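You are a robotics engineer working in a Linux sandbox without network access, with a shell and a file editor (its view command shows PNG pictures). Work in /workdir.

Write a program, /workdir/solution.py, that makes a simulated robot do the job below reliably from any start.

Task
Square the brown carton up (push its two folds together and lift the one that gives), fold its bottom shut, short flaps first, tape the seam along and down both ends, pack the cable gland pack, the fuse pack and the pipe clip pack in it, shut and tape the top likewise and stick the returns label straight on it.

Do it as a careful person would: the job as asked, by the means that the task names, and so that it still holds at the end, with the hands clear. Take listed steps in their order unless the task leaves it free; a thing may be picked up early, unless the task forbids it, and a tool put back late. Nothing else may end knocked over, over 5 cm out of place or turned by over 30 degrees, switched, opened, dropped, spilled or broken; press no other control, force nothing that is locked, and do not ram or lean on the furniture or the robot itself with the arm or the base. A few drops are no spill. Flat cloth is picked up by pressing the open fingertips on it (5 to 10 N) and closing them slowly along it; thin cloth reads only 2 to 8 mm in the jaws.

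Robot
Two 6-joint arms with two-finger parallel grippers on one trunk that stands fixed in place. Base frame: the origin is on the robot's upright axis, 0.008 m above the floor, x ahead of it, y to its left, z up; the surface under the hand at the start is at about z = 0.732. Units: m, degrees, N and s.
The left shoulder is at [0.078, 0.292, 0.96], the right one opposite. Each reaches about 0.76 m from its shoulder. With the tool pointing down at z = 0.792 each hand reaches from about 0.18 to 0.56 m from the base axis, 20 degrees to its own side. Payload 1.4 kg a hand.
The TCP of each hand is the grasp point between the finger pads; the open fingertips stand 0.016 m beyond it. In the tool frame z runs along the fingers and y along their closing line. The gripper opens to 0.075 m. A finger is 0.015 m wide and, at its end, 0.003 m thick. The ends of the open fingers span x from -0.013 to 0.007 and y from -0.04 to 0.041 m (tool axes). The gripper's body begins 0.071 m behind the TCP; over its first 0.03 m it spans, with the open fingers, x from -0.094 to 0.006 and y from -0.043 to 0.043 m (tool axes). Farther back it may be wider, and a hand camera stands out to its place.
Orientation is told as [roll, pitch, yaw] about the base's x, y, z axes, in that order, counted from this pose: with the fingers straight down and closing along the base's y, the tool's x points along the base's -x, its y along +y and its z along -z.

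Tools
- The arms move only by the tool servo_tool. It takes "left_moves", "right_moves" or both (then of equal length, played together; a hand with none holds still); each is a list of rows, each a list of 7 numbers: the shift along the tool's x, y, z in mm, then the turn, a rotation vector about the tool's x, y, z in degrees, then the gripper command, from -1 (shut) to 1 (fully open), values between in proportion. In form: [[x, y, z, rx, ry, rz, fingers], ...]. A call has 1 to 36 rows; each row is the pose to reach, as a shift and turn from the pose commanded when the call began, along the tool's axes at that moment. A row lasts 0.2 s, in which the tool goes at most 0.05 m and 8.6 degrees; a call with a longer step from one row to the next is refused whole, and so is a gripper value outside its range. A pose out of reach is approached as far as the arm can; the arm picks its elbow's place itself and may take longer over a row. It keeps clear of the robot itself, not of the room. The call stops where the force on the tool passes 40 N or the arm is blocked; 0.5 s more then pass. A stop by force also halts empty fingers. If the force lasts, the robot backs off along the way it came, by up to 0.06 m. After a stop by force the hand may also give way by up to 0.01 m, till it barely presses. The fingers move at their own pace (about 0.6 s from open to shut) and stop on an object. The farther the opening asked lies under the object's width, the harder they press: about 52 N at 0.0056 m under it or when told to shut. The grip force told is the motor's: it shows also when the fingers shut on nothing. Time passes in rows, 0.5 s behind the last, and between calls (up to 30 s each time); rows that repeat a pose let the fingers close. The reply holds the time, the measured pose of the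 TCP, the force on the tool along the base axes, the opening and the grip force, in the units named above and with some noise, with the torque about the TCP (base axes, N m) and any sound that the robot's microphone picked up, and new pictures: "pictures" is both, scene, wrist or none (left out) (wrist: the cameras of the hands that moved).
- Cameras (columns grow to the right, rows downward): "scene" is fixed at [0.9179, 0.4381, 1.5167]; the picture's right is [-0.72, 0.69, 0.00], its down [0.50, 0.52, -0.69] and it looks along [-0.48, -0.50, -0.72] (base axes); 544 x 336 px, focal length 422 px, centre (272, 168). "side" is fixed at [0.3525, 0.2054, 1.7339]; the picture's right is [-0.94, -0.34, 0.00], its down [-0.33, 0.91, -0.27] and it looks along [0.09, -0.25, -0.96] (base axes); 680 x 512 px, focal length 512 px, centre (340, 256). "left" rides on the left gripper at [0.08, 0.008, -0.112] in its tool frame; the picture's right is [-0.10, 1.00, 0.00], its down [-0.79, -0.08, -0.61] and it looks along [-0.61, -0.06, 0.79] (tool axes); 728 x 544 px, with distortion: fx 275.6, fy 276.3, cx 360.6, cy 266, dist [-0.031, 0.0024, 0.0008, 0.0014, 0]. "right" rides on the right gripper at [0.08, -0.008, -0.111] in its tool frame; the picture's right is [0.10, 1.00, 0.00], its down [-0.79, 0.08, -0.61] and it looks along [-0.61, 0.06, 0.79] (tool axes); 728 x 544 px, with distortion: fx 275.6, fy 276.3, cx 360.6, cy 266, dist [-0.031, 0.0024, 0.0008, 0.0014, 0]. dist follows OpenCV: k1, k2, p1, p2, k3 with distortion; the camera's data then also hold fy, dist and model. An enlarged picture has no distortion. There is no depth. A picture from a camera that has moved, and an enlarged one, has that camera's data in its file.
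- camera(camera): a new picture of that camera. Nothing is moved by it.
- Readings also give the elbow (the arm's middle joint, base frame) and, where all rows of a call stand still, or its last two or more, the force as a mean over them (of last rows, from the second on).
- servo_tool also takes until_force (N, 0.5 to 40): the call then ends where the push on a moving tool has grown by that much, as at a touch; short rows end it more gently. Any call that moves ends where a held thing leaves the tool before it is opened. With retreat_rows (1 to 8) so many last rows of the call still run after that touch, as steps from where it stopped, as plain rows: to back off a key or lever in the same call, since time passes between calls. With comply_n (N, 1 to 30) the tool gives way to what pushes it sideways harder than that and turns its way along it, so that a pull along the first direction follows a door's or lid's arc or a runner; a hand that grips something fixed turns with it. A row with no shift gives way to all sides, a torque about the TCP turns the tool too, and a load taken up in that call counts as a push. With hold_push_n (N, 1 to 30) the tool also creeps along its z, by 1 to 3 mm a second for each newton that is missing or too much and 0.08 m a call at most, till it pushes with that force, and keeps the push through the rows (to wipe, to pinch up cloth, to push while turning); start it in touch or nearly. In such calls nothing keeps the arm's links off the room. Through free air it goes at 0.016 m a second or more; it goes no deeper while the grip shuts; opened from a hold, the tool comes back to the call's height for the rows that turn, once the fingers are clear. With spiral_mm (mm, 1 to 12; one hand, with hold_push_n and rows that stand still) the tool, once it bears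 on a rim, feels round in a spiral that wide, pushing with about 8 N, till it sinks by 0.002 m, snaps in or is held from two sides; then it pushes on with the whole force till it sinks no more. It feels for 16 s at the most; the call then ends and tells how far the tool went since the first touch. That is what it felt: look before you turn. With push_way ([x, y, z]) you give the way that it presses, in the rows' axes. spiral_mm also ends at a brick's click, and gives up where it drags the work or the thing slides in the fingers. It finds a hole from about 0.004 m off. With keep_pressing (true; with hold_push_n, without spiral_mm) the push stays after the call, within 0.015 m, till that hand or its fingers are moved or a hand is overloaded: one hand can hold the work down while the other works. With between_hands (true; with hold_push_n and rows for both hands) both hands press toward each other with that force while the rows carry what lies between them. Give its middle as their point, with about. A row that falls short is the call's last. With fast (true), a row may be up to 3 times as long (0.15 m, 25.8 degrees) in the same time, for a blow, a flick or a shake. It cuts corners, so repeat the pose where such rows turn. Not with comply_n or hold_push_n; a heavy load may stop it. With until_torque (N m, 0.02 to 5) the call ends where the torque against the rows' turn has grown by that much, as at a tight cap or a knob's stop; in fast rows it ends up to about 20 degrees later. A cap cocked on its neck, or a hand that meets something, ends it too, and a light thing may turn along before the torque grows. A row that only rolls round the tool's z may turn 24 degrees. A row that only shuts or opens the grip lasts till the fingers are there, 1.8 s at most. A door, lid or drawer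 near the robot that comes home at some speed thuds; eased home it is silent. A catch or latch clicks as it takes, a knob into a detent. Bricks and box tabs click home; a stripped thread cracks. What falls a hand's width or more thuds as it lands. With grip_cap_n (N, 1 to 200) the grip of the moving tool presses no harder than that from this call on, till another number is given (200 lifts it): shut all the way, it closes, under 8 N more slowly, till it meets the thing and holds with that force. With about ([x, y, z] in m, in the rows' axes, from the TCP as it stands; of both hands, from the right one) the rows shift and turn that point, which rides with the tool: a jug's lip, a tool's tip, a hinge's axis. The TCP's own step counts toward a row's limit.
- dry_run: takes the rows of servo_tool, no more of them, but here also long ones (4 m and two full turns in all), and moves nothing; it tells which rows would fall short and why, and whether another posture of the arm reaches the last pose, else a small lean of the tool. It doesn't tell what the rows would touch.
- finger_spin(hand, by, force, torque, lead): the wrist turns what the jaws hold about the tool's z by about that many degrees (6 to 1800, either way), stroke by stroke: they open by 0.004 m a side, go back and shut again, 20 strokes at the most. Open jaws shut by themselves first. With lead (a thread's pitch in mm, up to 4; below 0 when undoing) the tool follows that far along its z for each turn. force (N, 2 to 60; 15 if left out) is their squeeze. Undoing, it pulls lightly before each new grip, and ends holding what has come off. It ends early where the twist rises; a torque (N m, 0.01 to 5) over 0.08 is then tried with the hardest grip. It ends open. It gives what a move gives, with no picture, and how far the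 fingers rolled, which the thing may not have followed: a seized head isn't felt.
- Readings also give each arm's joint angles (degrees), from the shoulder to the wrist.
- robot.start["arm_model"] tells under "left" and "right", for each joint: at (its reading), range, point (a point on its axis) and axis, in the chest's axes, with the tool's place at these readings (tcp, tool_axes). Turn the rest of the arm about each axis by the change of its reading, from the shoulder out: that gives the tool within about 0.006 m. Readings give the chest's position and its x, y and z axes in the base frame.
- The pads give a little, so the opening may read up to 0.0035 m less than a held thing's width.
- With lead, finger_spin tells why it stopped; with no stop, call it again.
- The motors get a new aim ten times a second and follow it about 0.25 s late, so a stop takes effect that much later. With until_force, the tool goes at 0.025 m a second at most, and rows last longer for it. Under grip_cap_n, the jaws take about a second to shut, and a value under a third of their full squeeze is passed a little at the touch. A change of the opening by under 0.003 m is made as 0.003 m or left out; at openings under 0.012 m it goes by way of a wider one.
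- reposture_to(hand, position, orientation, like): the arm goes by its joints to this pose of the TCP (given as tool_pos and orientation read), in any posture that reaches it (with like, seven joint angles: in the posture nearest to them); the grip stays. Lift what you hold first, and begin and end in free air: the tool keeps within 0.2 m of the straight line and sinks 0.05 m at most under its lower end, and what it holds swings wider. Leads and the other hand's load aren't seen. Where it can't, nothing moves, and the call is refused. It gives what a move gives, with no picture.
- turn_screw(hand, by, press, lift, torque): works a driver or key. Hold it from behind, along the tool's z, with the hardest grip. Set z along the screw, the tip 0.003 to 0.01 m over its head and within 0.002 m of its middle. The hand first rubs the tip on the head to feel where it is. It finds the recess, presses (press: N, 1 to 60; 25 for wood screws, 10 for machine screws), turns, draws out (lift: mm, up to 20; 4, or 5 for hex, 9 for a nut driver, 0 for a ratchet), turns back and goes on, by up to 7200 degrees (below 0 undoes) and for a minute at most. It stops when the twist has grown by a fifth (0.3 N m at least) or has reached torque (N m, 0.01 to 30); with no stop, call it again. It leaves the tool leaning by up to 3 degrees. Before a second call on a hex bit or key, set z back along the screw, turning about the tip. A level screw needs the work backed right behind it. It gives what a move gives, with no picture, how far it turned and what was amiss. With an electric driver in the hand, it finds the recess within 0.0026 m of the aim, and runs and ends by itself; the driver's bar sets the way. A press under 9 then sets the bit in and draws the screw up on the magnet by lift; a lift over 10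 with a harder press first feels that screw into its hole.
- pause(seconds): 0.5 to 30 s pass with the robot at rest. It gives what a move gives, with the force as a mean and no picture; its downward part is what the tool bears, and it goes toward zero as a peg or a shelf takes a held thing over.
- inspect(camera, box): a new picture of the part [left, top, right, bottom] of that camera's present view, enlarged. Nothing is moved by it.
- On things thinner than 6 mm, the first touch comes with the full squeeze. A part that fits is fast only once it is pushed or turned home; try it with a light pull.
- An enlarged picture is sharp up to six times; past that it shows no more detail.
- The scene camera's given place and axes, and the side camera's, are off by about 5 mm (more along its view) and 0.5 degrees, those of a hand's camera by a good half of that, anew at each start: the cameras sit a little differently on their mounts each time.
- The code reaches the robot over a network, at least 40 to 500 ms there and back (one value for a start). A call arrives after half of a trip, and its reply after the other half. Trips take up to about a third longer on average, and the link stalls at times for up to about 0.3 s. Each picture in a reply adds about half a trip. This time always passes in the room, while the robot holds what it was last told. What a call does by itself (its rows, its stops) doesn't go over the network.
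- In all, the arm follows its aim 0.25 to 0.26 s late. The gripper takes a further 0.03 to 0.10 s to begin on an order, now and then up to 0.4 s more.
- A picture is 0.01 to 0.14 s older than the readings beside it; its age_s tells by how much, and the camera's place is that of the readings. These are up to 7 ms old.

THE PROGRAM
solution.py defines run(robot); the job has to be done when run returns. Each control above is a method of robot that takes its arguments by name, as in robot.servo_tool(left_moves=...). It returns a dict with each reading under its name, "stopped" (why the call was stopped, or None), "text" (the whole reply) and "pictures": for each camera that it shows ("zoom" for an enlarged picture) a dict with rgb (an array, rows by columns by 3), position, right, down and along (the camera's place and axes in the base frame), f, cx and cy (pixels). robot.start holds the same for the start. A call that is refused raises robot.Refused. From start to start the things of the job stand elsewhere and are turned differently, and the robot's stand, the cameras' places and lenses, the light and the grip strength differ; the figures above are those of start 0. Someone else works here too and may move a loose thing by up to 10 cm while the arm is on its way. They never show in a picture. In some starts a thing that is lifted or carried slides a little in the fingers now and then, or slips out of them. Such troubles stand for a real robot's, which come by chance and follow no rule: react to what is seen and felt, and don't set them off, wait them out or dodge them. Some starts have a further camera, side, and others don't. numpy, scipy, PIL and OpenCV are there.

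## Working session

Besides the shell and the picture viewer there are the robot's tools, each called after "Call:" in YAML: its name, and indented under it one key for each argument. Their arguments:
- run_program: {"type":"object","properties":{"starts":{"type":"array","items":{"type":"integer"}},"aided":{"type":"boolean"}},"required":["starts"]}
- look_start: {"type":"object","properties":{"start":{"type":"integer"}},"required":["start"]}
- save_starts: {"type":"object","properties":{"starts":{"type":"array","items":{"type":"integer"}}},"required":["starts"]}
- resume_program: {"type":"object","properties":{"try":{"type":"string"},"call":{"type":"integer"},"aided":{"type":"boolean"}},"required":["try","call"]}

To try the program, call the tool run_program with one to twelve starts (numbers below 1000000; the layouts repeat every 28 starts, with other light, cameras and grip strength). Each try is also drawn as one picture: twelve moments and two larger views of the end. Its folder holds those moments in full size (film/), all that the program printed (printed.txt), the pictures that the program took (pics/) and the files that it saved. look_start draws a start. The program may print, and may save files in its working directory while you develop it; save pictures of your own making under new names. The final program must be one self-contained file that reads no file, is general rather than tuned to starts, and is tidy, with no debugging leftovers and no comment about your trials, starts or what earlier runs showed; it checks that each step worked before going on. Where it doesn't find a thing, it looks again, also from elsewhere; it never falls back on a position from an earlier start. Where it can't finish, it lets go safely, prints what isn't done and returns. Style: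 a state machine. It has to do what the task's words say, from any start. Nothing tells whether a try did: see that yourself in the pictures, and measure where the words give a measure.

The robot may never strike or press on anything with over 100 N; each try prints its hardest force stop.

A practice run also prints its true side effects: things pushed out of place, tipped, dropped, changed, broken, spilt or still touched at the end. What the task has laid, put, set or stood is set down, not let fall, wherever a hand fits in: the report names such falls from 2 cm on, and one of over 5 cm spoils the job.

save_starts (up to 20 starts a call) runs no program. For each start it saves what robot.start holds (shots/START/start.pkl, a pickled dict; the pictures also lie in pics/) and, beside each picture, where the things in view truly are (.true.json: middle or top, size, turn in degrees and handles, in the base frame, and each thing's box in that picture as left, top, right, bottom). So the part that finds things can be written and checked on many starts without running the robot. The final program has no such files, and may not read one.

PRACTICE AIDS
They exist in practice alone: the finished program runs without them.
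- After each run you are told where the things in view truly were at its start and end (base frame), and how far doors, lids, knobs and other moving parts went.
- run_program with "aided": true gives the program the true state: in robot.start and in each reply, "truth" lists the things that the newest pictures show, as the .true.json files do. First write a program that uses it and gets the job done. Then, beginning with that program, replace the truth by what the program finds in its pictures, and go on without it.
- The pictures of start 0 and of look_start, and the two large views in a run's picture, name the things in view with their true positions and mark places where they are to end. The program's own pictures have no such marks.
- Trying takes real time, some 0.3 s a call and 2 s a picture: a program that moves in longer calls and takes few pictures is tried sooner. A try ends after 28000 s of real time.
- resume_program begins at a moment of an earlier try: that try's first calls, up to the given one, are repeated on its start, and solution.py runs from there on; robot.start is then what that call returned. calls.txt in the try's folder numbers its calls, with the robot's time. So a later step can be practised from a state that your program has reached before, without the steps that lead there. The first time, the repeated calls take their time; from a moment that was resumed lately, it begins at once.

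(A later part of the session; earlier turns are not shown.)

View /workdir/v/m2.png

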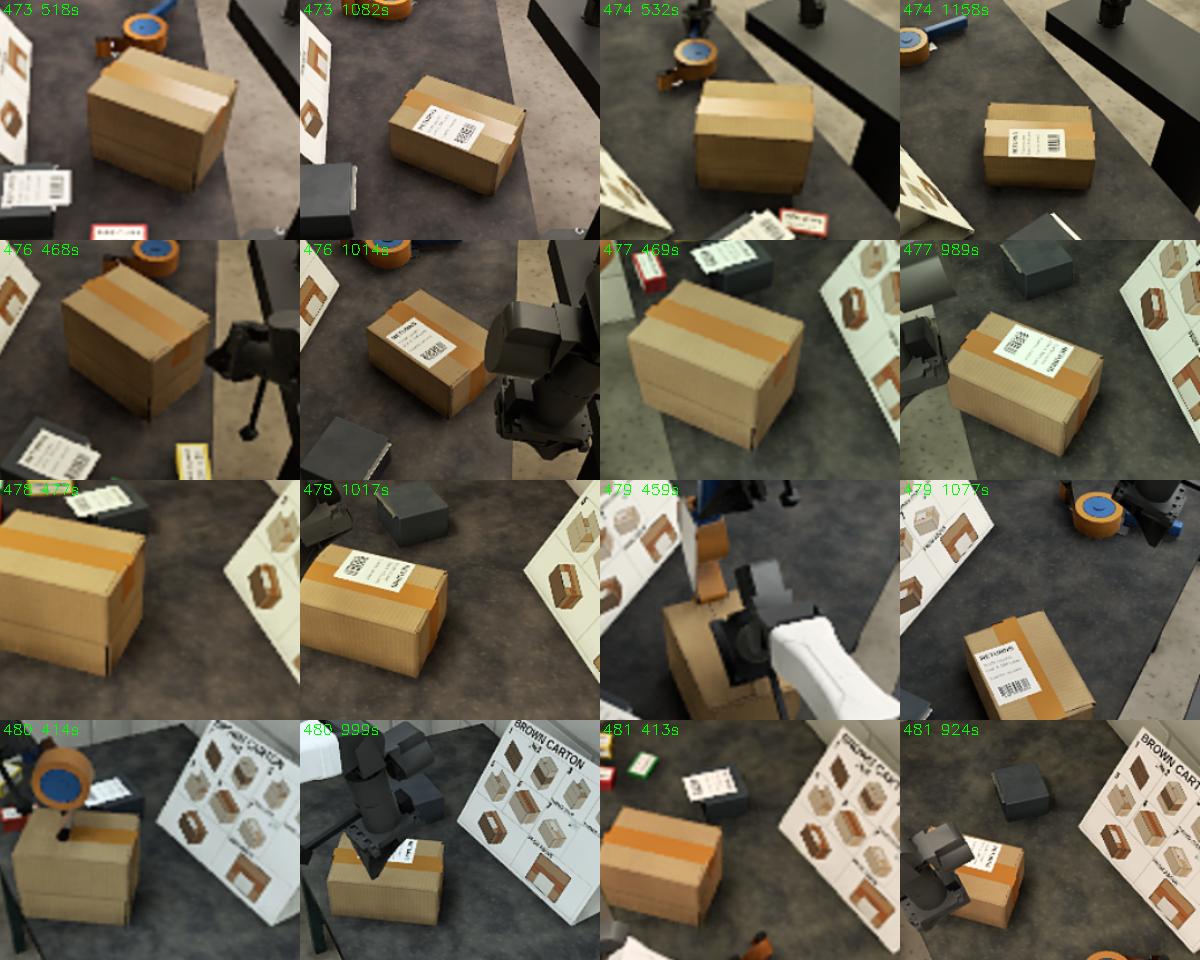

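View /workdir/v/m.png

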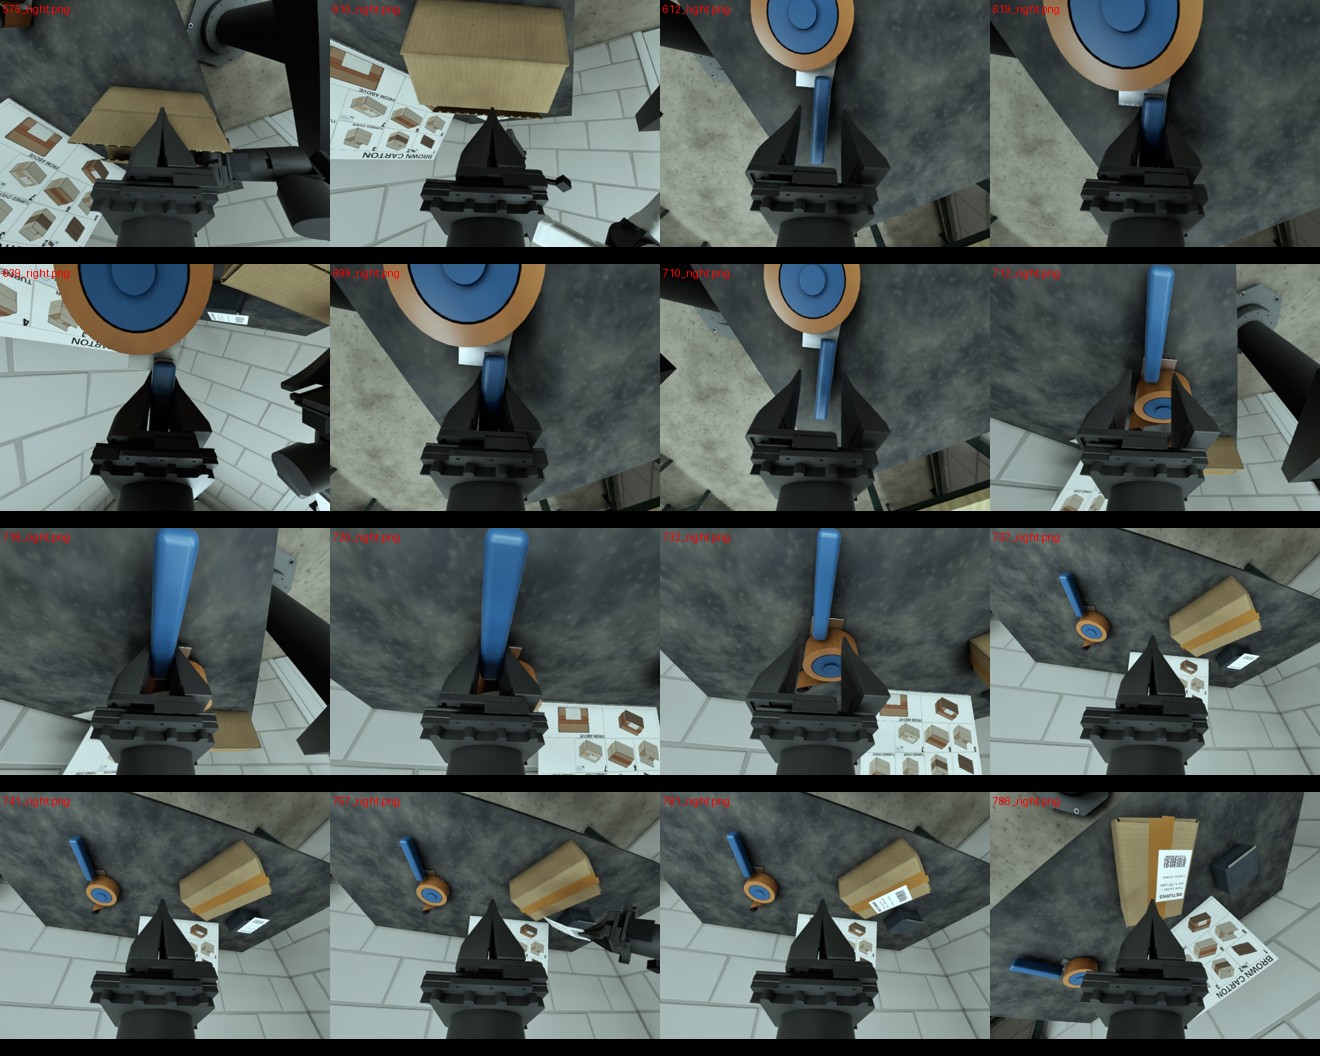

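Call:
run_program:
  starts: [482,483,484,485,486,487,488,489]

```text
start 482: the program ran to its end; ended at 1319 s after 818 calls; force stops 0; side effects: none; picture: runs/181_start482/film.png
truly, at the start (base frame, m): brown carton middle [0.315, -0.141, 0.748], turned -139.0 degrees; cable gland pack middle [0.383, 0.107, 0.766], turned -81.0 degrees; brown carton inside top [0.286, -0.108, 0.825], turned -139.0 degrees; fuse pack middle [0.493, 0.05, 0.756], turned -87.0 degrees; pipe clip pack middle [0.618, 0.135, 0.765], turned -108.0 degrees; returns label middle [0.623, -0.066, 0.821], turned -108.0 degrees; brown carton left top flap middle [0.397, -0.183, 0.755], turned to 0.0 degrees (shut 90.0, open 0.0); brown carton front top flap middle [0.373, -0.209, 0.748], turned to 0.0 degrees (shut 90.0, open 0.0); brown carton left wall middle [0.342, -0.119, 0.755], turned to 2.0 degrees (shut 90.0, open 0.0); brown carton back top flap middle [0.259, -0.306, 0.757], turned to 0.0 degrees (shut 90.0, open 0.0); brown carton back wall middle [0.201, -0.239, 0.757], turned to 178.0 degrees (shut 90.0, open 0.0); brown carton left bottom flap middle [0.286, -0.054, 0.755], turned to 0.0 degrees (shut 90.0, open 0.0); brown carton front bottom flap middle [0.257, -0.074, 0.748], turned to 0.0 degrees (shut 90.0, open 0.0); brown carton back bottom flap middle [0.143, -0.171, 0.757], turned to 0.0 degrees (shut 90.0, open 0.0); label feeder middle [0.648, -0.074, 0.784], turned -108.0 degrees; blue tape gun middle [0.203, -0.498, 0.775], turned -9.0 degrees
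truly, at the end (base frame, m): brown carton middle [0.454, -0.081, 0.799], turned -44.0 degrees; cable gland pack middle [0.459, -0.137, 0.773], turned -51.0 degrees; brown carton inside top [0.401, -0.136, 0.754], turned -44.0 degrees; fuse pack middle [0.436, -0.169, 0.803], turned -44.0 degrees; pipe clip pack middle [0.416, -0.188, 0.772], turned 137.0 degrees; returns label middle [0.428, -0.11, 0.851], turned -132.0 degrees; brown carton back top flap middle [0.378, -0.168, 0.849], turned to 90.2 degrees (shut 90.0, open 0.0); brown carton back wall middle [0.351, -0.195, 0.799], turned to 92.0 degrees (shut 90.0, open 0.0); brown carton right top flap middle [0.455, -0.19, 0.845], turned to 90.0 degrees (shut 90.0, open 0.0); brown carton left top flap middle [0.35, -0.086, 0.845], turned to 90.0 degrees (shut 90.0, open 0.0); brown carton front top flap middle [0.427, -0.108, 0.849], turned to 90.3 degrees (shut 90.0, open 0.0); brown carton right wall middle [0.484, -0.215, 0.799], turned to 88.0 degrees (shut 90.0, open 0.0); brown carton back bottom flap middle [0.378, -0.168, 0.748], turned to 90.0 degrees (shut 90.0, open 0.0); brown carton left wall middle [0.321, -0.061, 0.799], turned to 88.0 degrees (shut 90.0, open 0.0); blue tape gun middle [0.209, -0.501, 0.775], turned -9.0 degrees; brown carton left bottom flap middle [0.35, -0.086, 0.752], turned to 89.7 degrees (shut 90.0, open 0.0)
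truly, parts that move: brown carton left top flap turns from 90 (shut) to 0 (open) degrees: 0 at the start, 0 to 114.1 on the way, 90 at the end; brown carton front top flap turns from 90 (shut) to 0 (open) degrees: 0 at the start, -8.4 to 90.3 on the way, 90.3 at the end; brown carton left wall turns from 90 (shut) to 0 (open) degrees: 2 at the start, 2 to 135 on the way, 88 at the end; brown carton back top flap turns from 90 (shut) to 0 (open) degrees: 0 at the start, -0.1 to 90.3 on the way, 90.2 at the end; brown carton back wall turns from 90 (shut) to 0 (open) degrees: 178 at the start, 45 to 178 on the way, 92 at the end; brown carton left bottom flap turns from 90 (shut) to 0 (open) degrees: 0 at the start, 0 to 112.8 on the way, 89.7 at the end; brown carton front bottom flap turns from 90 (shut) to 0 (open) degrees: 0 at the start, 0 to 90.3 on the way, 90 at the end; brown carton back bottom flap turns from 90 (shut) to 0 (open) degrees: 0 at the start, -12.2 to 90.3 on the way, 90 at the end
square: a finger has slipped off its fold
square: a finger has slipped off its fold
The job is done.

start 483: the program ran to its end; ended at 355 s after 260 calls; force stops 0; side effects: none; picture: runs/181_start483/film.png
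truly, at the start (base frame, m): brown carton middle [0.401, -0.127, 0.735], turned -62.0 degrees; cable gland pack middle [0.374, 0.167, 0.754], turned 176.0 degrees; brown carton inside top [0.362, -0.148, 0.812], turned -62.0 degrees; fuse pack middle [0.369, 0.064, 0.744], turned -73.0 degrees; pipe clip pack middle [0.408, 0.316, 0.753], turned -126.0 degrees; returns label middle [0.578, 0.112, 0.809], turned -60.0 degrees; brown carton left bottom flap middle [0.31, -0.136, 0.742], turned to 0.0 degrees (shut 90.0, open 0.0); brown carton front bottom flap middle [0.323, -0.169, 0.735], turned to 0.0 degrees (shut 90.0, open 0.0); brown carton left wall middle [0.385, -0.096, 0.742], turned to 2.0 degrees (shut 90.0, open 0.0); label feeder middle [0.6, 0.125, 0.771], turned -60.0 degrees; brown carton left top flap middle [0.459, -0.056, 0.742], turned to 0.0 degrees (shut 90.0, open 0.0); brown carton back bottom flap middle [0.395, -0.301, 0.745], turned to 0.0 degrees (shut 90.0, open 0.0); brown carton front top flap middle [0.48, -0.085, 0.735], turned to 0.0 degrees (shut 90.0, open 0.0); brown carton back wall middle [0.473, -0.259, 0.745], turned to 178.0 degrees (shut 90.0, open 0.0); brown carton right wall middle [0.49, -0.29, 0.738], turned to 2.0 degrees (shut 90.0, open 0.0); brown carton back top flap middle [0.551, -0.216, 0.745], turned to 0.0 degrees (shut 90.0, open 0.0)
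truly, at the end (base frame, m): brown carton middle [0.433, -0.226, 0.735], turned -119.0 degrees; cable gland pack middle [0.548, 0.412, 0.754], turned -180.0 degrees; brown carton inside top [0.394, -0.204, 0.812], turned -119.0 degrees; fuse pack middle [0.543, 0.27, 0.744], turned 30.0 degrees; pipe clip pack middle [0.408, 0.316, 0.753], turned -126.0 degrees; returns label middle [0.578, 0.112, 0.809], turned -60.0 degrees; brown carton back bottom flap middle [0.283, -0.313, 0.745], turned to 0.0 degrees (shut 90.0, open 0.0); brown carton back wall middle [0.361, -0.357, 0.745], turned to 178.0 degrees (shut 90.0, open 0.0); brown carton right bottom flap middle [0.269, -0.346, 0.738], turned to -0.0 degrees (shut 90.0, open 0.0); brown carton right wall middle [0.343, -0.387, 0.738], turned to 2.0 degrees (shut 90.0, open 0.0); brown carton front bottom flap middle [0.356, -0.182, 0.735], turned to 0.0 degrees (shut 90.0, open 0.0); brown carton left bottom flap middle [0.376, -0.154, 0.742], turned to 0.0 degrees (shut 90.0, open 0.0); brown carton back top flap middle [0.438, -0.4, 0.745], turned to 0.0 degrees (shut 90.0, open 0.0); brown carton left wall middle [0.45, -0.195, 0.742], turned to 2.0 degrees (shut 90.0, open 0.0); brown carton front top flap middle [0.511, -0.269, 0.735], turned to 0.0 degrees (shut 90.0, open 0.0); brown carton left top flap middle [0.525, -0.236, 0.742], turned to 0.0 degrees (shut 90.0, open 0.0)
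truly, parts that move: brown carton left bottom flap turns from 90 (shut) to 0 (open) degrees: 0 at the start, 0 to 0 on the way, 0 at the end; brown carton front bottom flap turns from 90 (shut) to 0 (open) degrees: 0 at the start, 0 to 0 on the way, 0 at the end; brown carton left wall turns from 90 (shut) to 0 (open) degrees: 2 at the start, 2 to 2 on the way, 2 at the end; brown carton left top flap turns from 90 (shut) to 0 (open) degrees: 0 at the start, 0 to 0 on the way, 0 at the end; brown carton back bottom flap turns from 90 (shut) to 0 (open) degrees: 0 at the start, 0 to 0 on the way, 0 at the end; brown carton front top flap turns from 90 (shut) to 0 (open) degrees: 0 at the start, 0 to 0 on the way, 0 at the end; brown carton back wall turns from 90 (shut) to 0 (open) degrees: 178 at the start, 178 to 178 on the way, 178 at the end; brown carton right wall turns from 90 (shut) to 0 (open) degrees: 2 at the start, 2 to 2 on the way, 2 at the end
square: a finger has slipped off its fold
square: an arm has fallen short
square: an arm has fallen short
square: an arm has fallen short
square: an arm has fallen short
square: an arm has fallen short
Not done: square the carton, fold the bottom, tape the bottom, pack the cable gland pack, pack the fuse pack, pack the pipe clip pack, fold the top, tape the top, put the tape gun back, stick the label on straight.

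start 484: the program ran to its end; ended at 1068 s after 714 calls; force stops 0; side effects: none; picture: runs/181_start484/film.png
truly, at the start (base frame, m): brown carton middle [0.317, -0.051, 0.749], turned -118.0 degrees; cable gland pack middle [0.399, 0.15, 0.767], turned -132.0 degrees; brown carton inside top [0.278, -0.031, 0.826], turned -118.0 degrees; fuse pack middle [0.568, 0.184, 0.757], turned 9.0 degrees; pipe clip pack middle [0.551, 0.062, 0.766], turned -115.0 degrees; returns label middle [0.646, -0.006, 0.823], turned -126.0 degrees; brown carton left bottom flap middle [0.258, 0.019, 0.756], turned to 0.0 degrees (shut 90.0, open 0.0); brown carton front bottom flap middle [0.238, -0.01, 0.749], turned to 0.0 degrees (shut 90.0, open 0.0); brown carton left wall middle [0.333, -0.02, 0.756], turned to 2.0 degrees (shut 90.0, open 0.0); brown carton back wall middle [0.248, -0.184, 0.758], turned to 178.0 degrees (shut 90.0, open 0.0); brown carton back bottom flap middle [0.169, -0.143, 0.758], turned to 0.0 degrees (shut 90.0, open 0.0); brown carton front top flap middle [0.396, -0.093, 0.749], turned to 0.0 degrees (shut 90.0, open 0.0); brown carton left top flap middle [0.409, -0.06, 0.756], turned to 0.0 degrees (shut 90.0, open 0.0); brown carton back top flap middle [0.326, -0.225, 0.758], turned to 0.0 degrees (shut 90.0, open 0.0); label feeder middle [0.667, -0.022, 0.785], turned -126.0 degrees
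truly, at the end (base frame, m): brown carton middle [0.469, -0.037, 0.8], turned -44.0 degrees; cable gland pack middle [0.476, -0.094, 0.774], turned 130.0 degrees; brown carton inside top [0.416, -0.093, 0.755], turned -44.0 degrees; fuse pack middle [0.455, -0.127, 0.804], turned -45.0 degrees; pipe clip pack middle [0.424, -0.147, 0.773], turned -37.0 degrees; returns label middle [0.439, -0.071, 0.852], turned -134.0 degrees; brown carton back top flap middle [0.392, -0.124, 0.85], turned to 90.2 degrees (shut 90.0, open 0.0); brown carton back wall middle [0.366, -0.151, 0.8], turned to 91.7 degrees (shut 90.0, open 0.0); brown carton right top flap middle [0.47, -0.146, 0.847], turned to 90.0 degrees (shut 90.0, open 0.0); brown carton left top flap middle [0.365, -0.043, 0.847], turned to 90.0 degrees (shut 90.0, open 0.0); brown carton front top flap middle [0.442, -0.065, 0.85], turned to 90.3 degrees (shut 90.0, open 0.0); brown carton right wall middle [0.498, -0.172, 0.8], turned to 88.3 degrees (shut 90.0, open 0.0); brown carton back bottom flap middle [0.392, -0.124, 0.749], turned to 90.0 degrees (shut 90.0, open 0.0); brown carton left wall middle [0.336, -0.017, 0.8], turned to 88.3 degrees (shut 90.0, open 0.0); leaflet middle [0.613, -0.363, 0.88], turned -116.0 degrees; brown carton left bottom flap middle [0.365, -0.043, 0.753], turned to 89.7 degrees (shut 90.0, open 0.0)
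truly, parts that move: brown carton left bottom flap turns from 90 (shut) to 0 (open) degrees: 0 at the start, 0 to 112.4 on the way, 89.7 at the end; brown carton front bottom flap turns from 90 (shut) to 0 (open) degrees: 0 at the start, 0 to 90.3 on the way, 90 at the end; brown carton left wall turns from 90 (shut) to 0 (open) degrees: 2 at the start, 2 to 135 on the way, 88.3 at the end; brown carton back wall turns from 90 (shut) to 0 (open) degrees: 178 at the start, 45 to 178 on the way, 91.7 at the end; brown carton back bottom flap turns from 90 (shut) to 0 (open) degrees: 0 at the start, -13.2 to 90.3 on the way, 90 at the end; brown carton front top flap turns from 90 (shut) to 0 (open) degrees: 0 at the start, -7.6 to 90.3 on the way, 90.3 at the end; brown carton left top flap turns from 90 (shut) to 0 (open) degrees: 0 at the start, 0 to 118.4 on the way, 90 at the end; brown carton back top flap turns from 90 (shut) to 0 (open) degrees: 0 at the start, -0.4 to 90.3 on the way, 90.2 at the end
The job is done.

start 485: the program ran to its end; ended at 995 s after 703 calls; force stops 0; side effects: none; picture: runs/181_start485/film.png
truly, at the start (base frame, m): brown carton middle [0.472, 0.093, 0.75], turned -62.0 degrees; cable gland pack middle [0.348, 0.263, 0.768], turned 104.0 degrees; brown carton inside top [0.433, 0.071, 0.827], turned -62.0 degrees; fuse pack middle [0.453, 0.47, 0.758], turned -151.0 degrees; pipe clip pack middle [0.34, 0.417, 0.767], turned 29.0 degrees; returns label middle [0.636, 0.27, 0.823], turned -52.0 degrees; brown carton left bottom flap middle [0.381, 0.083, 0.756], turned to 0.0 degrees (shut 90.0, open 0.0); brown carton front bottom flap middle [0.394, 0.05, 0.75], turned to 0.0 degrees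 (shut 90.0, open 0.0); brown carton back bottom flap middle [0.466, -0.081, 0.759], turned to 0.0 degrees (shut 90.0, open 0.0); brown carton left wall middle [0.455, 0.124, 0.756], turned to 2.0 degrees (shut 90.0, open 0.0); brown carton back wall middle [0.544, -0.039, 0.759], turned to 178.0 degrees (shut 90.0, open 0.0); brown carton left top flap middle [0.53, 0.164, 0.756], turned to 0.0 degrees (shut 90.0, open 0.0); brown carton front top flap middle [0.55, 0.135, 0.75], turned to 0.0 degrees (shut 90.0, open 0.0); brown carton back top flap middle [0.622, 0.003, 0.759], turned to 0.0 degrees (shut 90.0, open 0.0); label feeder middle [0.657, 0.286, 0.786], turned -52.0 degrees
truly, at the end (base frame, m): brown carton middle [0.512, -0.018, 0.801], turned -42.0 degrees; cable gland pack middle [0.522, -0.075, 0.775], turned 136.0 degrees; brown carton inside top [0.461, -0.075, 0.756], turned -42.0 degrees; fuse pack middle [0.503, -0.11, 0.805], turned 137.0 degrees; pipe clip pack middle [0.481, -0.136, 0.774], turned -39.0 degrees; returns label middle [0.485, -0.049, 0.853], turned -132.0 degrees; brown carton back top flap middle [0.439, -0.107, 0.851], turned to 90.2 degrees (shut 90.0, open 0.0); brown carton back wall middle [0.414, -0.136, 0.801], turned to 91.9 degrees (shut 90.0, open 0.0); brown carton right top flap middle [0.517, -0.127, 0.847], turned to 90.0 degrees (shut 90.0, open 0.0); brown carton left top flap middle [0.409, -0.027, 0.847], turned to 90.0 degrees (shut 90.0, open 0.0); brown carton front top flap middle [0.487, -0.046, 0.851], turned to 90.3 degrees (shut 90.0, open 0.0); brown carton right wall middle [0.546, -0.151, 0.801], turned to 88.1 degrees (shut 90.0, open 0.0); brown carton back bottom flap middle [0.439, -0.107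, 0.75], turned to 90.0 degrees (shut 90.0, open 0.0); brown carton left wall middle [0.379, -0.003, 0.801], turned to 88.1 degrees (shut 90.0, open 0.0); brown carton left bottom flap middle [0.409, -0.027, 0.754], turned to 89.7 degrees (shut 90.0, open 0.0); brown carton front bottom flap middle [0.487, -0.046, 0.75], turned to 90.0 degrees (shut 90.0, open 0.0)
truly, parts that move: brown carton left bottom flap turns from 90 (shut) to 0 (open) degrees: 0 at the start, 0 to 117.9 on the way, 89.7 at the end; brown carton front bottom flap turns from 90 (shut) to 0 (open) degrees: 0 at the start, 0 to 90.3 on the way, 90 at the end; brown carton back bottom flap turns from 90 (shut) to 0 (open) degrees: 0 at the start, -7.8 to 90.3 on the way, 90 at the end; brown carton left wall turns from 90 (shut) to 0 (open) degrees: 2 at the start, 2 to 135 on the way, 88.1 at the end; brown carton back wall turns from 90 (shut) to 0 (open) degrees: 178 at the start, 45 to 178 on the way, 91.9 at the end; brown carton left top flap turns from 90 (shut) to 0 (open) degrees: 0 at the start, 0 to 117.6 on the way, 90 at the end; brown carton front top flap turns from 90 (shut) to 0 (open) degrees: 0 at the start, -7.7 to 90.3 on the way, 90.3 at the end; brown carton back top flap turns from 90 (shut) to 0 (open) degrees: 0 at the start, -0.5 to 90.3 on the way, 90.2 at the end
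The job is done.

start 486: the program ran to its end; ended at 1444 s after 1028 calls; force stops 0; side effects: none; picture: runs/181_start486/film.png
truly, at the start (base frame, m): brown carton middle [0.598, -0.156, 0.744], turned -86.0 degrees; cable gland pack middle [0.486, 0.054, 0.762], turned 113.0 degrees; brown carton inside top [0.553, -0.159, 0.821], turned -86.0 degrees; fuse pack middle [0.607, 0.082, 0.752], turned 115.0 degrees; pipe clip pack middle [0.553, 0.281, 0.761], turned 142.0 degrees; returns label middle [0.719, 0.063, 0.817], turned -72.0 degrees; brown carton left bottom flap middle [0.511, -0.127, 0.75], turned to 0.0 degrees (shut 90.0, open 0.0); brown carton front bottom flap middle [0.509, -0.162, 0.744], turned to 0.0 degrees (shut 90.0, open 0.0); brown carton back bottom flap middle [0.519, -0.312, 0.753], turned to 0.0 degrees (shut 90.0, open 0.0); brown carton left wall middle [0.595, -0.121, 0.75], turned to 2.0 degrees (shut 90.0, open 0.0); brown carton right bottom flap middle [0.526, -0.347, 0.747], turned to -0.0 degrees (shut 90.0, open 0.0); brown carton back wall middle [0.608, -0.306, 0.753], turned to 178.0 degrees (shut 90.0, open 0.0); brown carton left top flap middle [0.68, -0.116, 0.75], turned to 0.0 degrees (shut 90.0, open 0.0)
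truly, at the end (base frame, m): brown carton middle [0.554, -0.026, 0.795], turned -37.0 degrees; cable gland pack middle [0.578, -0.084, 0.769], turned 139.0 degrees; brown carton inside top [0.507, -0.087, 0.75], turned -37.0 degrees; fuse pack middle [0.556, -0.123, 0.799], turned 142.0 degrees; pipe clip pack middle [0.534, -0.146, 0.768], turned 141.0 degrees; returns label middle [0.538, -0.065, 0.847], turned -126.0 degrees; brown carton back top flap middle [0.488, -0.121, 0.845], turned to 90.1 degrees (shut 90.0, open 0.0); brown carton back wall middle [0.465, -0.151, 0.795], turned to 91.9 degrees (shut 90.0, open 0.0); brown carton left top flap middle [0.451, -0.043, 0.841], turned to 89.9 degrees (shut 90.0, open 0.0); brown carton right top flap middle [0.567, -0.134, 0.841], turned to 89.9 degrees (shut 90.0, open 0.0); brown carton front top flap middle [0.531, -0.056, 0.845], turned to 90.2 degrees (shut 90.0, open 0.0); brown carton left wall middle [0.42, -0.021, 0.795], turned to 88.1 degrees (shut 90.0, open 0.0); brown carton back bottom flap middle [0.488, -0.121, 0.744], turned to 90.0 degrees (shut 90.0, open 0.0); brown carton right wall middle [0.598, -0.156, 0.795], turned to 88.1 degrees (shut 90.0, open 0.0); brown carton left bottom flap middle [0.451, -0.043, 0.748], turned to 89.7 degrees (shut 90.0, open 0.0); brown carton front bottom flap middle [0.531, -0.056, 0.744], turned to 90.0 degrees (shut 90.0, open 0.0)
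truly, parts that move: brown carton left bottom flap turns from 90 (shut) to 0 (open) degrees: 0 at the start, 0 to 116.5 on the way, 89.7 at the end; brown carton front bottom flap turns from 90 (shut) to 0 (open) degrees: 0 at the start, 0 to 90.3 on the way, 90 at the end; brown carton back bottom flap turns from 90 (shut) to 0 (open) degrees: 0 at the start, -8.6 to 90.3 on the way, 90 at the end; brown carton left wall turns from 90 (shut) to 0 (open) degrees: 2 at the start, 2 to 135 on the way, 88.1 at the end; brown carton right bottom flap turns from 90 (shut) to 0 (open) degrees: -0 at the start, -0 to 115.4 on the way, 89.7 at the end; brown carton back wall turns from 90 (shut) to 0 (open) degrees: 178 at the start, 45 to 178 on the way, 91.9 at the end; brown carton left top flap turns from 90 (shut) to 0 (open) degrees: 0 at the start, 0 to 117.3 on the way, 89.9 at the end; brown carton front top flap turns from 90 (shut) to 0 (open) degrees: 0 at the start, -9.5 to 90.3 on the way, 90.2 at the end
finish_tape: the tape has torn on the way
finish_tape: the tape has torn on the way
The job is done.

start 487: the program ran to its end; ended at 943 s after 715 calls; force stops 0; side effects: none; picture: runs/181_start487/film.png
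truly, at the start (base frame, m): brown carton middle [0.489, -0.015, 0.751], turned -92.0 degrees; cable gland pack middle [0.418, 0.203, 0.769], turned 3.0 degrees; brown carton inside top [0.444, -0.014, 0.828], turned -92.0 degrees; fuse pack middle [0.545, 0.378, 0.759], turned -25.0 degrees; pipe clip pack middle [0.405, 0.321, 0.768], turned 40.0 degrees; returns label middle [0.631, 0.227, 0.824], turned -91.0 degrees; brown carton left bottom flap middle [0.405, 0.022, 0.757], turned to 0.0 degrees (shut 90.0, open 0.0); brown carton front bottom flap middle [0.4, -0.012, 0.751], turned to 0.0 degrees (shut 90.0, open 0.0); brown carton back bottom flap middle [0.395, -0.162, 0.76], turned to 0.0 degrees (shut 90.0, open 0.0); brown carton left wall middle [0.49, 0.02, 0.757], turned to 2.0 degrees (shut 90.0, open 0.0); brown carton right bottom flap middle [0.398, -0.198, 0.753], turned to -0.0 degrees (shut 90.0, open 0.0); brown carton back wall middle [0.484, -0.165, 0.76], turned to 178.0 degrees (shut 90.0, open 0.0); brown carton right wall middle [0.483, -0.2, 0.753], turned to 2.0 degrees (shut 90.0, open 0.0); brown carton left top flap middle [0.575, 0.017, 0.757], turned to 0.0 degrees (shut 90.0, open 0.0); brown carton front top flap middle [0.578, -0.018, 0.751], turned to 0.0 degrees (shut 90.0, open 0.0); label feeder middle [0.657, 0.227, 0.787], turned -91.0 degrees
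truly, at the end (base frame, m): brown carton middle [0.49, -0.038, 0.801], turned -42.0 degrees; cable gland pack middle [0.496, -0.094, 0.776], turned -48.0 degrees; brown carton inside top [0.439, -0.095, 0.757], turned -42.0 degrees; fuse pack middle [0.482, -0.133, 0.806], turned -44.0 degrees; pipe clip pack middle [0.451, -0.147, 0.775], turned -41.0 degrees; returns label middle [0.462, -0.069, 0.854], turned -132.0 degrees; brown carton back top flap middle [0.417, -0.127, 0.852], turned to 90.2 degrees (shut 90.0, open 0.0); brown carton back wall middle [0.391, -0.155, 0.801], turned to 92.1 degrees (shut 90.0, open 0.0); brown carton right top flap middle [0.494, -0.147, 0.848], turned to 90.0 degrees (shut 90.0, open 0.0); brown carton left top flap middle [0.387, -0.046, 0.848], turned to 90.0 degrees (shut 90.0, open 0.0); brown carton front top flap middle [0.465, -0.066, 0.852], turned to 90.3 degrees (shut 90.0, open 0.0); brown carton right wall middle [0.523, -0.172, 0.801], turned to 87.9 degrees (shut 90.0, open 0.0); brown carton back bottom flap middle [0.417, -0.127, 0.751], turned to 90.0 degrees (shut 90.0, open 0.0); blue tape gun middle [0.48, -0.436, 0.778], turned 5.0 degrees; brown carton left wall middle [0.358, -0.021, 0.801], turned to 87.9 degrees (shut 90.0, open 0.0); brown carton left bottom flap middle [0.387, -0.046, 0.755], turned to 89.7 degrees (shut 90.0, open 0.0)
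truly, parts that move: brown carton left bottom flap turns from 90 (shut) to 0 (open) degrees: 0 at the start, 0 to 115.6 on the way, 89.7 at the end; brown carton front bottom flap turns from 90 (shut) to 0 (open) degrees: 0 at the start, -2.3 to 90.3 on the way, 90 at the end; brown carton back bottom flap turns from 90 (shut) to 0 (open) degrees: 0 at the start, -7.9 to 90.3 on the way, 90 at the end; brown carton left wall turns from 90 (shut) to 0 (open) degrees: 2 at the start, 2 to 135 on the way, 87.9 at the end; brown carton right bottom flap turns from 90 (shut) to 0 (open) degrees: -0 at the start, -0 to 118.1 on the way, 89.7 at the end; brown carton back wall turns from 90 (shut) to 0 (open) degrees: 178 at the start, 45 to 178 on the way, 92.1 at the end; brown carton right wall turns from 90 (shut) to 0 (open) degrees: 2 at the start, 2 to 135 on the way, 87.9 at the end; brown carton left top flap turns from 90 (shut) to 0 (open) degrees: 0 at the start, 0 to 116.9 on the way, 90 at the end
The job is done.

start 488: the program ran to its end; ended at 1100 s after 799 calls; force stops 0; side effects: none; picture: runs/181_start488/film.png
truly, at the start (base frame, m): brown carton middle [0.357, -0.014, 0.734], turned -67.0 degrees; cable gland pack middle [0.298, 0.248, 0.753], turned 95.0 degrees; brown carton inside top [0.316, -0.031, 0.811], turned -67.0 degrees; fuse pack middle [0.416, 0.208, 0.743], turned -52.0 degrees; pipe clip pack middle [0.425, 0.462, 0.752], turned -160.0 degrees; returns label middle [0.526, 0.287, 0.808], turned -100.0 degrees; brown carton left bottom flap middle [0.265, -0.015, 0.741], turned to 0.0 degrees (shut 90.0, open 0.0); brown carton front bottom flap middle [0.275, -0.049, 0.734], turned to 0.0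 degrees (shut 90.0, open 0.0); brown carton left wall middle [0.343, 0.018, 0.741], turned to 2.0 degrees (shut 90.0, open 0.0); brown carton left top flap middle [0.422, 0.051, 0.741], turned to 0.0 degrees (shut 90.0, open 0.0); brown carton back bottom flap middle [0.333, -0.187, 0.743], turned to 0.0 degrees (shut 90.0, open 0.0); brown carton front top flap middle [0.439, 0.02, 0.734], turned to 0.0 degrees (shut 90.0, open 0.0); brown carton back wall middle [0.415, -0.153, 0.743], turned to 178.0 degrees (shut 90.0, open 0.0); brown carton back top flap middle [0.497, -0.118, 0.743], turned to 0.0 degrees (shut 90.0, open 0.0); label feeder middle [0.552, 0.283, 0.77], turned -100.0 degrees
truly, at the end (base frame, m): brown carton middle [0.484, -0.036, 0.785], turned -44.0 degrees; cable gland pack middle [0.493, -0.099, 0.76], turned 132.0 degrees; brown carton inside top [0.431, -0.091, 0.74], turned -44.0 degrees; fuse pack middle [0.467, -0.126, 0.789], turned -44.0 degrees; pipe clip pack middle [0.443, -0.145, 0.759], turned 138.0 degrees; returns label middle [0.456, -0.071, 0.838], turned -134.0 degrees; brown carton back top flap middle [0.407, -0.122, 0.836], turned to 90.2 degrees (shut 90.0, open 0.0); brown carton back wall middle [0.38, -0.149, 0.785], turned to 91.8 degrees (shut 90.0, open 0.0); brown carton right top flap middle [0.485, -0.145, 0.832], turned to 90.0 degrees (shut 90.0, open 0.0); brown carton left top flap middle [0.38, -0.041, 0.832], turned to 90.0 degrees (shut 90.0, open 0.0); brown carton front top flap middle [0.458, -0.063, 0.835], turned to 90.3 degrees (shut 90.0, open 0.0); brown carton right wall middle [0.513, -0.17, 0.785], turned to 88.2 degrees (shut 90.0, open 0.0); label feeder middle [0.552, 0.283, 0.77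], turned -100.0 degrees; brown carton back bottom flap middle [0.407, -0.122, 0.734], turned to 90.0 degrees (shut 90.0, open 0.0); brown carton left wall middle [0.352, -0.015, 0.785], turned to 88.2 degrees (shut 90.0, open 0.0); brown carton left bottom flap middle [0.38, -0.041, 0.738], turned to 89.7 degrees (shut 90.0, open 0.0)
truly, parts that move: brown carton left bottom flap turns from 90 (shut) to 0 (open) degrees: 0 at the start, 0 to 115.3 on the way, 89.7 at the end; brown carton front bottom flap turns from 90 (shut) to 0 (open) degrees: 0 at the start, -0.5 to 90.3 on the way, 90 at the end; brown carton left wall turns from 90 (shut) to 0 (open) degrees: 2 at the start, 2 to 135 on the way, 88.2 at the end; brown carton left top flap turns from 90 (shut) to 0 (open) degrees: 0 at the start, 0 to 115.8 on the way, 90 at the end; brown carton back bottom flap turns from 90 (shut) to 0 (open) degrees: 0 at the start, -13.3 to 90.3 on the way, 90 at the end; brown carton front top flap turns from 90 (shut) to 0 (open) degrees: 0 at the start, -8.8 to 90.3 on the way, 90.3 at the end; brown carton back wall turns from 90 (shut) to 0 (open) degrees: 178 at the start, 45 to 178 on the way, 91.8 at the end; brown carton back top flap turns from 90 (shut) to 0 (open) degrees: 0 at the start, -0.5 to 90.3 on the way, 90.2 at the end
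square: a finger has slipped off its fold
square: a finger has slipped off its fold
The job is done.

start 489: the program ran to its end; ended at 1112 s after 717 calls; force stops 0; side effects: none; picture: runs/181_start489/film.png
truly, at the start (base frame, m): brown carton middle [0.429, -0.075, 0.733], turned -61.0 degrees; cable gland pack middle [0.307, 0.175, 0.752], turned 91.0 degrees; brown carton inside top [0.39, -0.096, 0.81], turned -61.0 degrees; fuse pack middle [0.428, 0.125, 0.742], turned -146.0 degrees; pipe clip pack middle [0.431, 0.262, 0.751], turned -95.0 degrees; returns label middle [0.575, 0.196, 0.807], turned -78.0 degrees; brown carton left bottom flap middle [0.338, -0.085, 0.74], turned to 0.0 degrees (shut 90.0, open 0.0); brown carton front bottom flap middle [0.352, -0.118, 0.733], turned to 0.0 degrees (shut 90.0, open 0.0); brown carton left wall middle [0.412, -0.044, 0.74], turned to 2.0 degrees (shut 90.0, open 0.0); brown carton back bottom flap middle [0.424, -0.249, 0.743], turned to 0.0 degrees (shut 90.0, open 0.0); brown carton left top flap middle [0.487, -0.003, 0.74], turned to 0.0 degrees (shut 90.0, open 0.0); brown carton front top flap middle [0.507, -0.032, 0.733], turned to 0.0 degrees (shut 90.0, open 0.0); brown carton back wall middle [0.502, -0.206, 0.743], turned to 178.0 degrees (shut 90.0, open 0.0); brown carton right bottom flap middle [0.445, -0.278, 0.736], turned to -0.0 degrees (shut 90.0, open 0.0); brown carton right wall middle [0.519, -0.237, 0.736], turned to 2.0 degrees (shut 90.0, open 0.0); brown carton back top flap middle [0.58, -0.163, 0.743], turned to 0.0 degrees (shut 90.0, open 0.0)
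truly, at the end (base frame, m): brown carton middle [0.492, -0.04, 0.784], turned -44.0 degrees; cable gland pack middle [0.501, -0.099, 0.759], turned 128.0 degrees; brown carton inside top [0.438, -0.094, 0.739], turned -44.0 degrees; fuse pack middle [0.477, -0.133, 0.788], turned 133.0 degrees; pipe clip pack middle [0.451, -0.15, 0.758], turned -43.0 degrees; returns label middle [0.464, -0.073, 0.837], turned -136.0 degrees; brown carton back top flap middle [0.415, -0.126, 0.835], turned to 90.2 degrees (shut 90.0, open 0.0); brown carton back wall middle [0.388, -0.153, 0.784], turned to 92.1 degrees (shut 90.0, open 0.0); brown carton right top flap middle [0.492, -0.149, 0.831], turned to 89.9 degrees (shut 90.0, open 0.0); brown carton left top flap middle [0.388, -0.044, 0.831], turned to 89.9 degrees (shut 90.0, open 0.0); brown carton front top flap middle [0.465, -0.067, 0.835], turned to 90.3 degrees (shut 90.0, open 0.0); brown carton right wall middle [0.52, -0.175, 0.784], turned to 87.9 degrees (shut 90.0, open 0.0); brown carton back bottom flap middle [0.415, -0.126, 0.733], turned to 90.0 degrees (shut 90.0, open 0.0); brown carton left wall middle [0.36, -0.018, 0.784], turned to 87.9 degrees (shut 90.0, open 0.0); brown carton left bottom flap middle [0.388, -0.044, 0.737], turned to 89.7 degrees (shut 90.0, open 0.0); label feeder middle [0.601, 0.201, 0.769], turned -78.0 degrees
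truly, parts that move: brown carton left bottom flap turns from 90 (shut) to 0 (open) degrees: 0 at the start, 0 to 110.9 on the way, 89.7 at the end; brown carton front bottom flap turns from 90 (shut) to 0 (open) degrees: 0 at the start, -4.2 to 90.3 on the way, 90 at the end; brown carton left wall turns from 90 (shut) to 0 (open) degrees: 2 at the start, 2 to 135 on the way, 87.9 at the end; brown carton back bottom flap turns from 90 (shut) to 0 (open) degrees: 0 at the start, -8.2 to 90.3 on the way, 90 at the end; brown carton left top flap turns from 90 (shut) to 0 (open) degrees: 0 at the start, 0 to 118.5 on the way, 89.9 at the end; brown carton front top flap turns from 90 (shut) to 0 (open) degrees: 0 at the start, -8.2 to 90.3 on the way, 90.3 at the end; brown carton back wall turns from 90 (shut) to 0 (open) degrees: 178 at the start, 45 to 178 on the way, 92.1 at the end; brown carton right bottom flap turns from 90 (shut) to 0 (open) degrees: -0 at the start, -0 to 119.1 on the way, 89.7 at the end
The job is done.
```

```bash
cd /workdir && sed -n 170,260p runs/181_start483/calls.txt | cut -c1-200 | paste - - - | cut -c1-200; grep -n "def at_folds" -B12 -A75 step1.py
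```

```text
170 257.4 s servo_tool	171 257.6 s inspect	172 257.8 s inspect
173 258.1 s camera	174 258.4 s camera	175 260.3 s servo_tool
176 261.2 s servo_tool	177 262.3 s servo_tool	178 263.2 s servo_tool
179 264.1 s reposture_to	180 265.0 s reposture_to	181 265.8 s servo_tool
182 266.7 s servo_tool	183 267.6 s servo_tool	184 268.5 s servo_tool
185 269.4 s servo_tool	186 270.6 s servo_tool	187 273.9 s servo_tool
188 276.1 s servo_tool	189 276.3 s inspect	190 276.6 s inspect
191 276.8 s camera	192 277.8 s inspect	193 278.0 s inspect
194 278.2 s camera	195 282.5 s servo_tool	196 285.0 s servo_tool
197 285.1 s inspect	198 285.4 s inspect	199 285.6 s camera
200 285.9 s camera	201 287.9 s servo_tool	202 288.7 s servo_tool
203 289.8 s servo_tool	204 290.7 s reposture_to	205 291.6 s reposture_to
206 292.5 s servo_tool	207 293.3 s servo_tool	208 294.5 s servo_tool
209 295.3 s servo_tool	210 296.6 s servo_tool	211 299.9 s servo_tool
212 302.2 s servo_tool	213 302.4 s inspect	214 302.6 s inspect
215 302.9 s camera	216 303.9 s inspect	217 304.2 s inspect
218 304.4 s camera	219 308.9 s servo_tool	220 311.3 s servo_tool
221 311.5 s inspect	222 311.7 s inspect	223 312.0 s camera
224 312.2 s camera	225 314.2 s servo_tool	226 315.1 s servo_tool
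227 316.1 s servo_tool	228 317.0 s reposture_to	229 317.9 s reposture_to
230 318.8 s servo_tool	231 319.6 s servo_tool	232 320.7 s servo_tool
233 321.6 s servo_tool	234 322.8 s servo_tool	235 326.1 s servo_tool
236 328.4 s servo_tool	237 328.6 s inspect	238 328.8 s inspect
239 329.0 s camera	240 330.1 s inspect	241 330.4 s inspect
242 330.6 s camera	243 335.0 s servo_tool	244 337.5 s servo_tool
245 337.6 s inspect	246 337.9 s inspect	247 338.1 s camera
248 338.4 s camera	249 340.4 s servo_tool	250 341.3 s servo_tool
251 342.4 s servo_tool	252 343.3 s reposture_to	253 344.1 s reposture_to
254 345.0 s servo_tool	255 345.9 s servo_tool	256 346.9 s servo_tool
257 347.8 s servo_tool	258 349.0 s servo_tool	259 352.3 s servo_tool
260 354.6 s servo_tool		
48-    best = np.argsort(cost)[:min(120, np.isfinite(cost).sum())]
49-    spots = np.concatenate([spots[good][best] @ pose(R=rot(Z, turn)) for turn in (0, 180)])
50-    return plan_carry(arm, pack, pack_holds(pack), spots, around, np.tile(cost[best], 2))
51-
52-
53-# ---------------------------------------------------------------- squaring the carton and standing it up
54-
55-LYING = pose((-0.02, 0, 0.079), rot(X, 90))
56-# Steps of opening the carton: the angle at its corners, the push between its folds, and the push of each hand downward.
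57-OPENING = [((18,), 20, (5, 0)), ((26,), 16, (4, 0)), ((34,), 13, (4, 0)), ((45,), 9, (4, 0)), ((57,), 6, (4, 0)), ((70,), 5, (3, 0))]
58-
59-
60:def at_folds(corner, roll=0.0, foot=0.035, off=0.0, slants=(0, 0), gap=0.011):
61-    """The two tools at the folds of the opening carton, in the frame of the flat one. The carton is opened by
62-    `corner` and rolled about its lowest hinge, which lies at `foot`. While it is flat the trailing fingers stand
63-    on the table, which puts the leading ones at the height of the folds."""
64-    hinge = np.array([foot, 0, BOARD])
65-    folds = hinge + LENGTH * (sin(roll) * Z - cos(roll) * X), hinge + WIDTH * (cos(corner - roll) * X + sin(corner - roll) * Z)
66-    across, notched = unit(folds[1] - folds[0]), ramp(corner, 20, 70)
67-    left = rot(Z, slants[0] / 3) @ rot(X, slants[0]) @ rot(Y, -np.interp(corner, [30, 70, 140], [20, 35, 48]))
68-    right = rot(X, slants[1]) @ rot(Y, np.interp(corner, [0, 70, 140], [25, 50, 58]))
69-    return (at(folds[0] - (0.003 + off) * across, left @ aim(-Z, x=-Y), TIP + [0.005, -0.003, 0])[0],
70-            at(folds[1] + (0.002 - 0.006 * notched + off) * across, right @ aim(-Z, x=-Y), TIP + [0.005, (0.003 + gap / 2) * (1 - notched), 0])[0])
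71-
72-
73-def overfolded(corner):
74-    """The roll that keeps the folds level while the carton is folded past square, and where its foot is then."""
75-    return corner, 0.6 * max(0, corner - 70), np.interp(corner, [70, 140], [0.035, 0.06])
76-
77-
78-def stand_path(carton, work):
79-    """The carton on its way to stand at the work place, with its seam level. Hanging by its flap it droops, so
80-    it is turned a little past upright."""
81-    B, path = carton.B, []
82-    turn = wrap(heading(work[:, 0]) - heading(B[:, 0]))
83-    roll = heading((B[:3, :3].T @ rot(Z, -turn) @ work[:3, 1])[1:])
84-    for t, past, lift in ((0, 0, 0), (0.25, 0, 0.015), (0.5, 0, 0.025), (0.8, 0, 0.025), (1, 6, 0.02), (1, 3.5, 0)):
85-        R = rot(Z, turn * t) @ B[:3, :3] @ rot(X, roll * t - past)
86-        foot = min(R[2] @ (0, y, z) for y in (-0.079, 0.079) for z in carton.ends())
87-        path.append(pose((*blend(B, work, t)[:2, 3], work[2, 3] + lift - foot), R))
88-    return np.array(path)
89-
90-
91-def plan_stand(arm, path, corner, around):
92-    """The tool holds the upper long flap along the path. It comes at it a little from above."""
93-    ways, choices = [], np.array([(slant, dip) for slant in range(-60, 1, 10) for dip in (12, 20)])
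94-    for slant, dip in choices:
95-        poses = path @ flap_frame(pose(), 1, 0, corner) @ pose((0, 0.075 * cos(corner), 0.057), rot(X, slant) @ aim(-Z, x=Y))
96-        poses[0] = turned(poses[0], poses[0, :3, 3], path[0, :3, 0], -dip)
97-        ways.append([shifted(poses[0], 0.05 * path[0, :3, 2]), *poses, backed(poses[-1], 0.07)])
98-    return Options(arm, ways, [around] * len(ways[0]), 0.05, (choices[:, 0] / 50) ** 2 + (choices[:, 1] - 12) / 6).best()
99-
100-
101-def overreach(spots):
102-    """How much farther places are from the left shoulder than suits its hand."""
103-    return np.linalg.norm(spots[..., :2, 3] - [0.078, 0.292], axis=-1) - 0.585
104-
105-
106-def plan_place(room):
107-    """Where the carton is best stood to be worked on: clear of the table's edge, and within the left hand's reach."""
108-    spots = places(np.arange(0.38, 0.55, 0.005), np.arange(-0.2, -0.02, 0.005), (-42, -44, -46), room.z)
109-    off = (spots[:, :2, 3] - [0.435, -0.09]) / [0.03, 0.04]
110-    cost = dot(off, off) + ((heading(spots[:, :, 0].T) - np.interp(spots[:, 0, 3], [0.45, 0.51], [-46, -42])) / 2) ** 2
111-    outline = rim(0.228, 0.158, 0.03)
112-    for thing, wanted in ((room.leaflet, 0.06), (room.label, 0.08)):
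113-        cost += np.exp((wanted - spacing(spots, outline, [thing.block()])) / 0.02)
114-    cost += np.exp((0.135 - room.inset(spots[:, :3, 3])) / 0.015)
115-    return spots[(cost + np.exp(overreach(spots) / 0.005)).argmin()]
116-
117-
118-def rate_squaring(arms, spots, around):
119-    """For each place of the flat carton, the cost of squaring it there and the slants of the two tools."""
120-    slants = np.arange(0, 31, 10)
121-    stages = np.array([[at_folds(*stage, slants=(slant, slant)) for stage in
122-                        ((FLAT, 0, 0.035, 0.012), (70,), overfolded(135), (85, 0, 0.09, 0.03))] for slant in slants])
123-    costs = np.array([Options(arm, (spots[:, None, None] @ stages[:, :, k]).reshape(-1, 4, 4, 4), [around[1:]] * 4, 0.015,
124-                              np.tile((slants / 22) ** 2, len(spots)), 5000, False).rating.reshape(len(spots), -1)
125-                      for k, arm in enumerate(arms)])
126-    return costs.min(2).sum(0), slants[costs.argmin(2)].T
127-
128-
129-def plan_layout(arms, room, work):
130-    """The path along which the flat carton is slid to where it can be squared and stood up (one pose if it lies
131-    there), and the points of the table that all this claims."""
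132-    F, around = room.flat.T, room.around(*room.packs)
133-    things = [thing.block() for thing in (room.leaflet, room.label, room.gun)]
134-    outline, overhang = rim(0.374, 0.253, 0.01), [Block(room.label.T, (0.076, 0.114, 1))]
135-    claim = np.vstack([outline, rim(0.5, 0.08, 0.01)])
```

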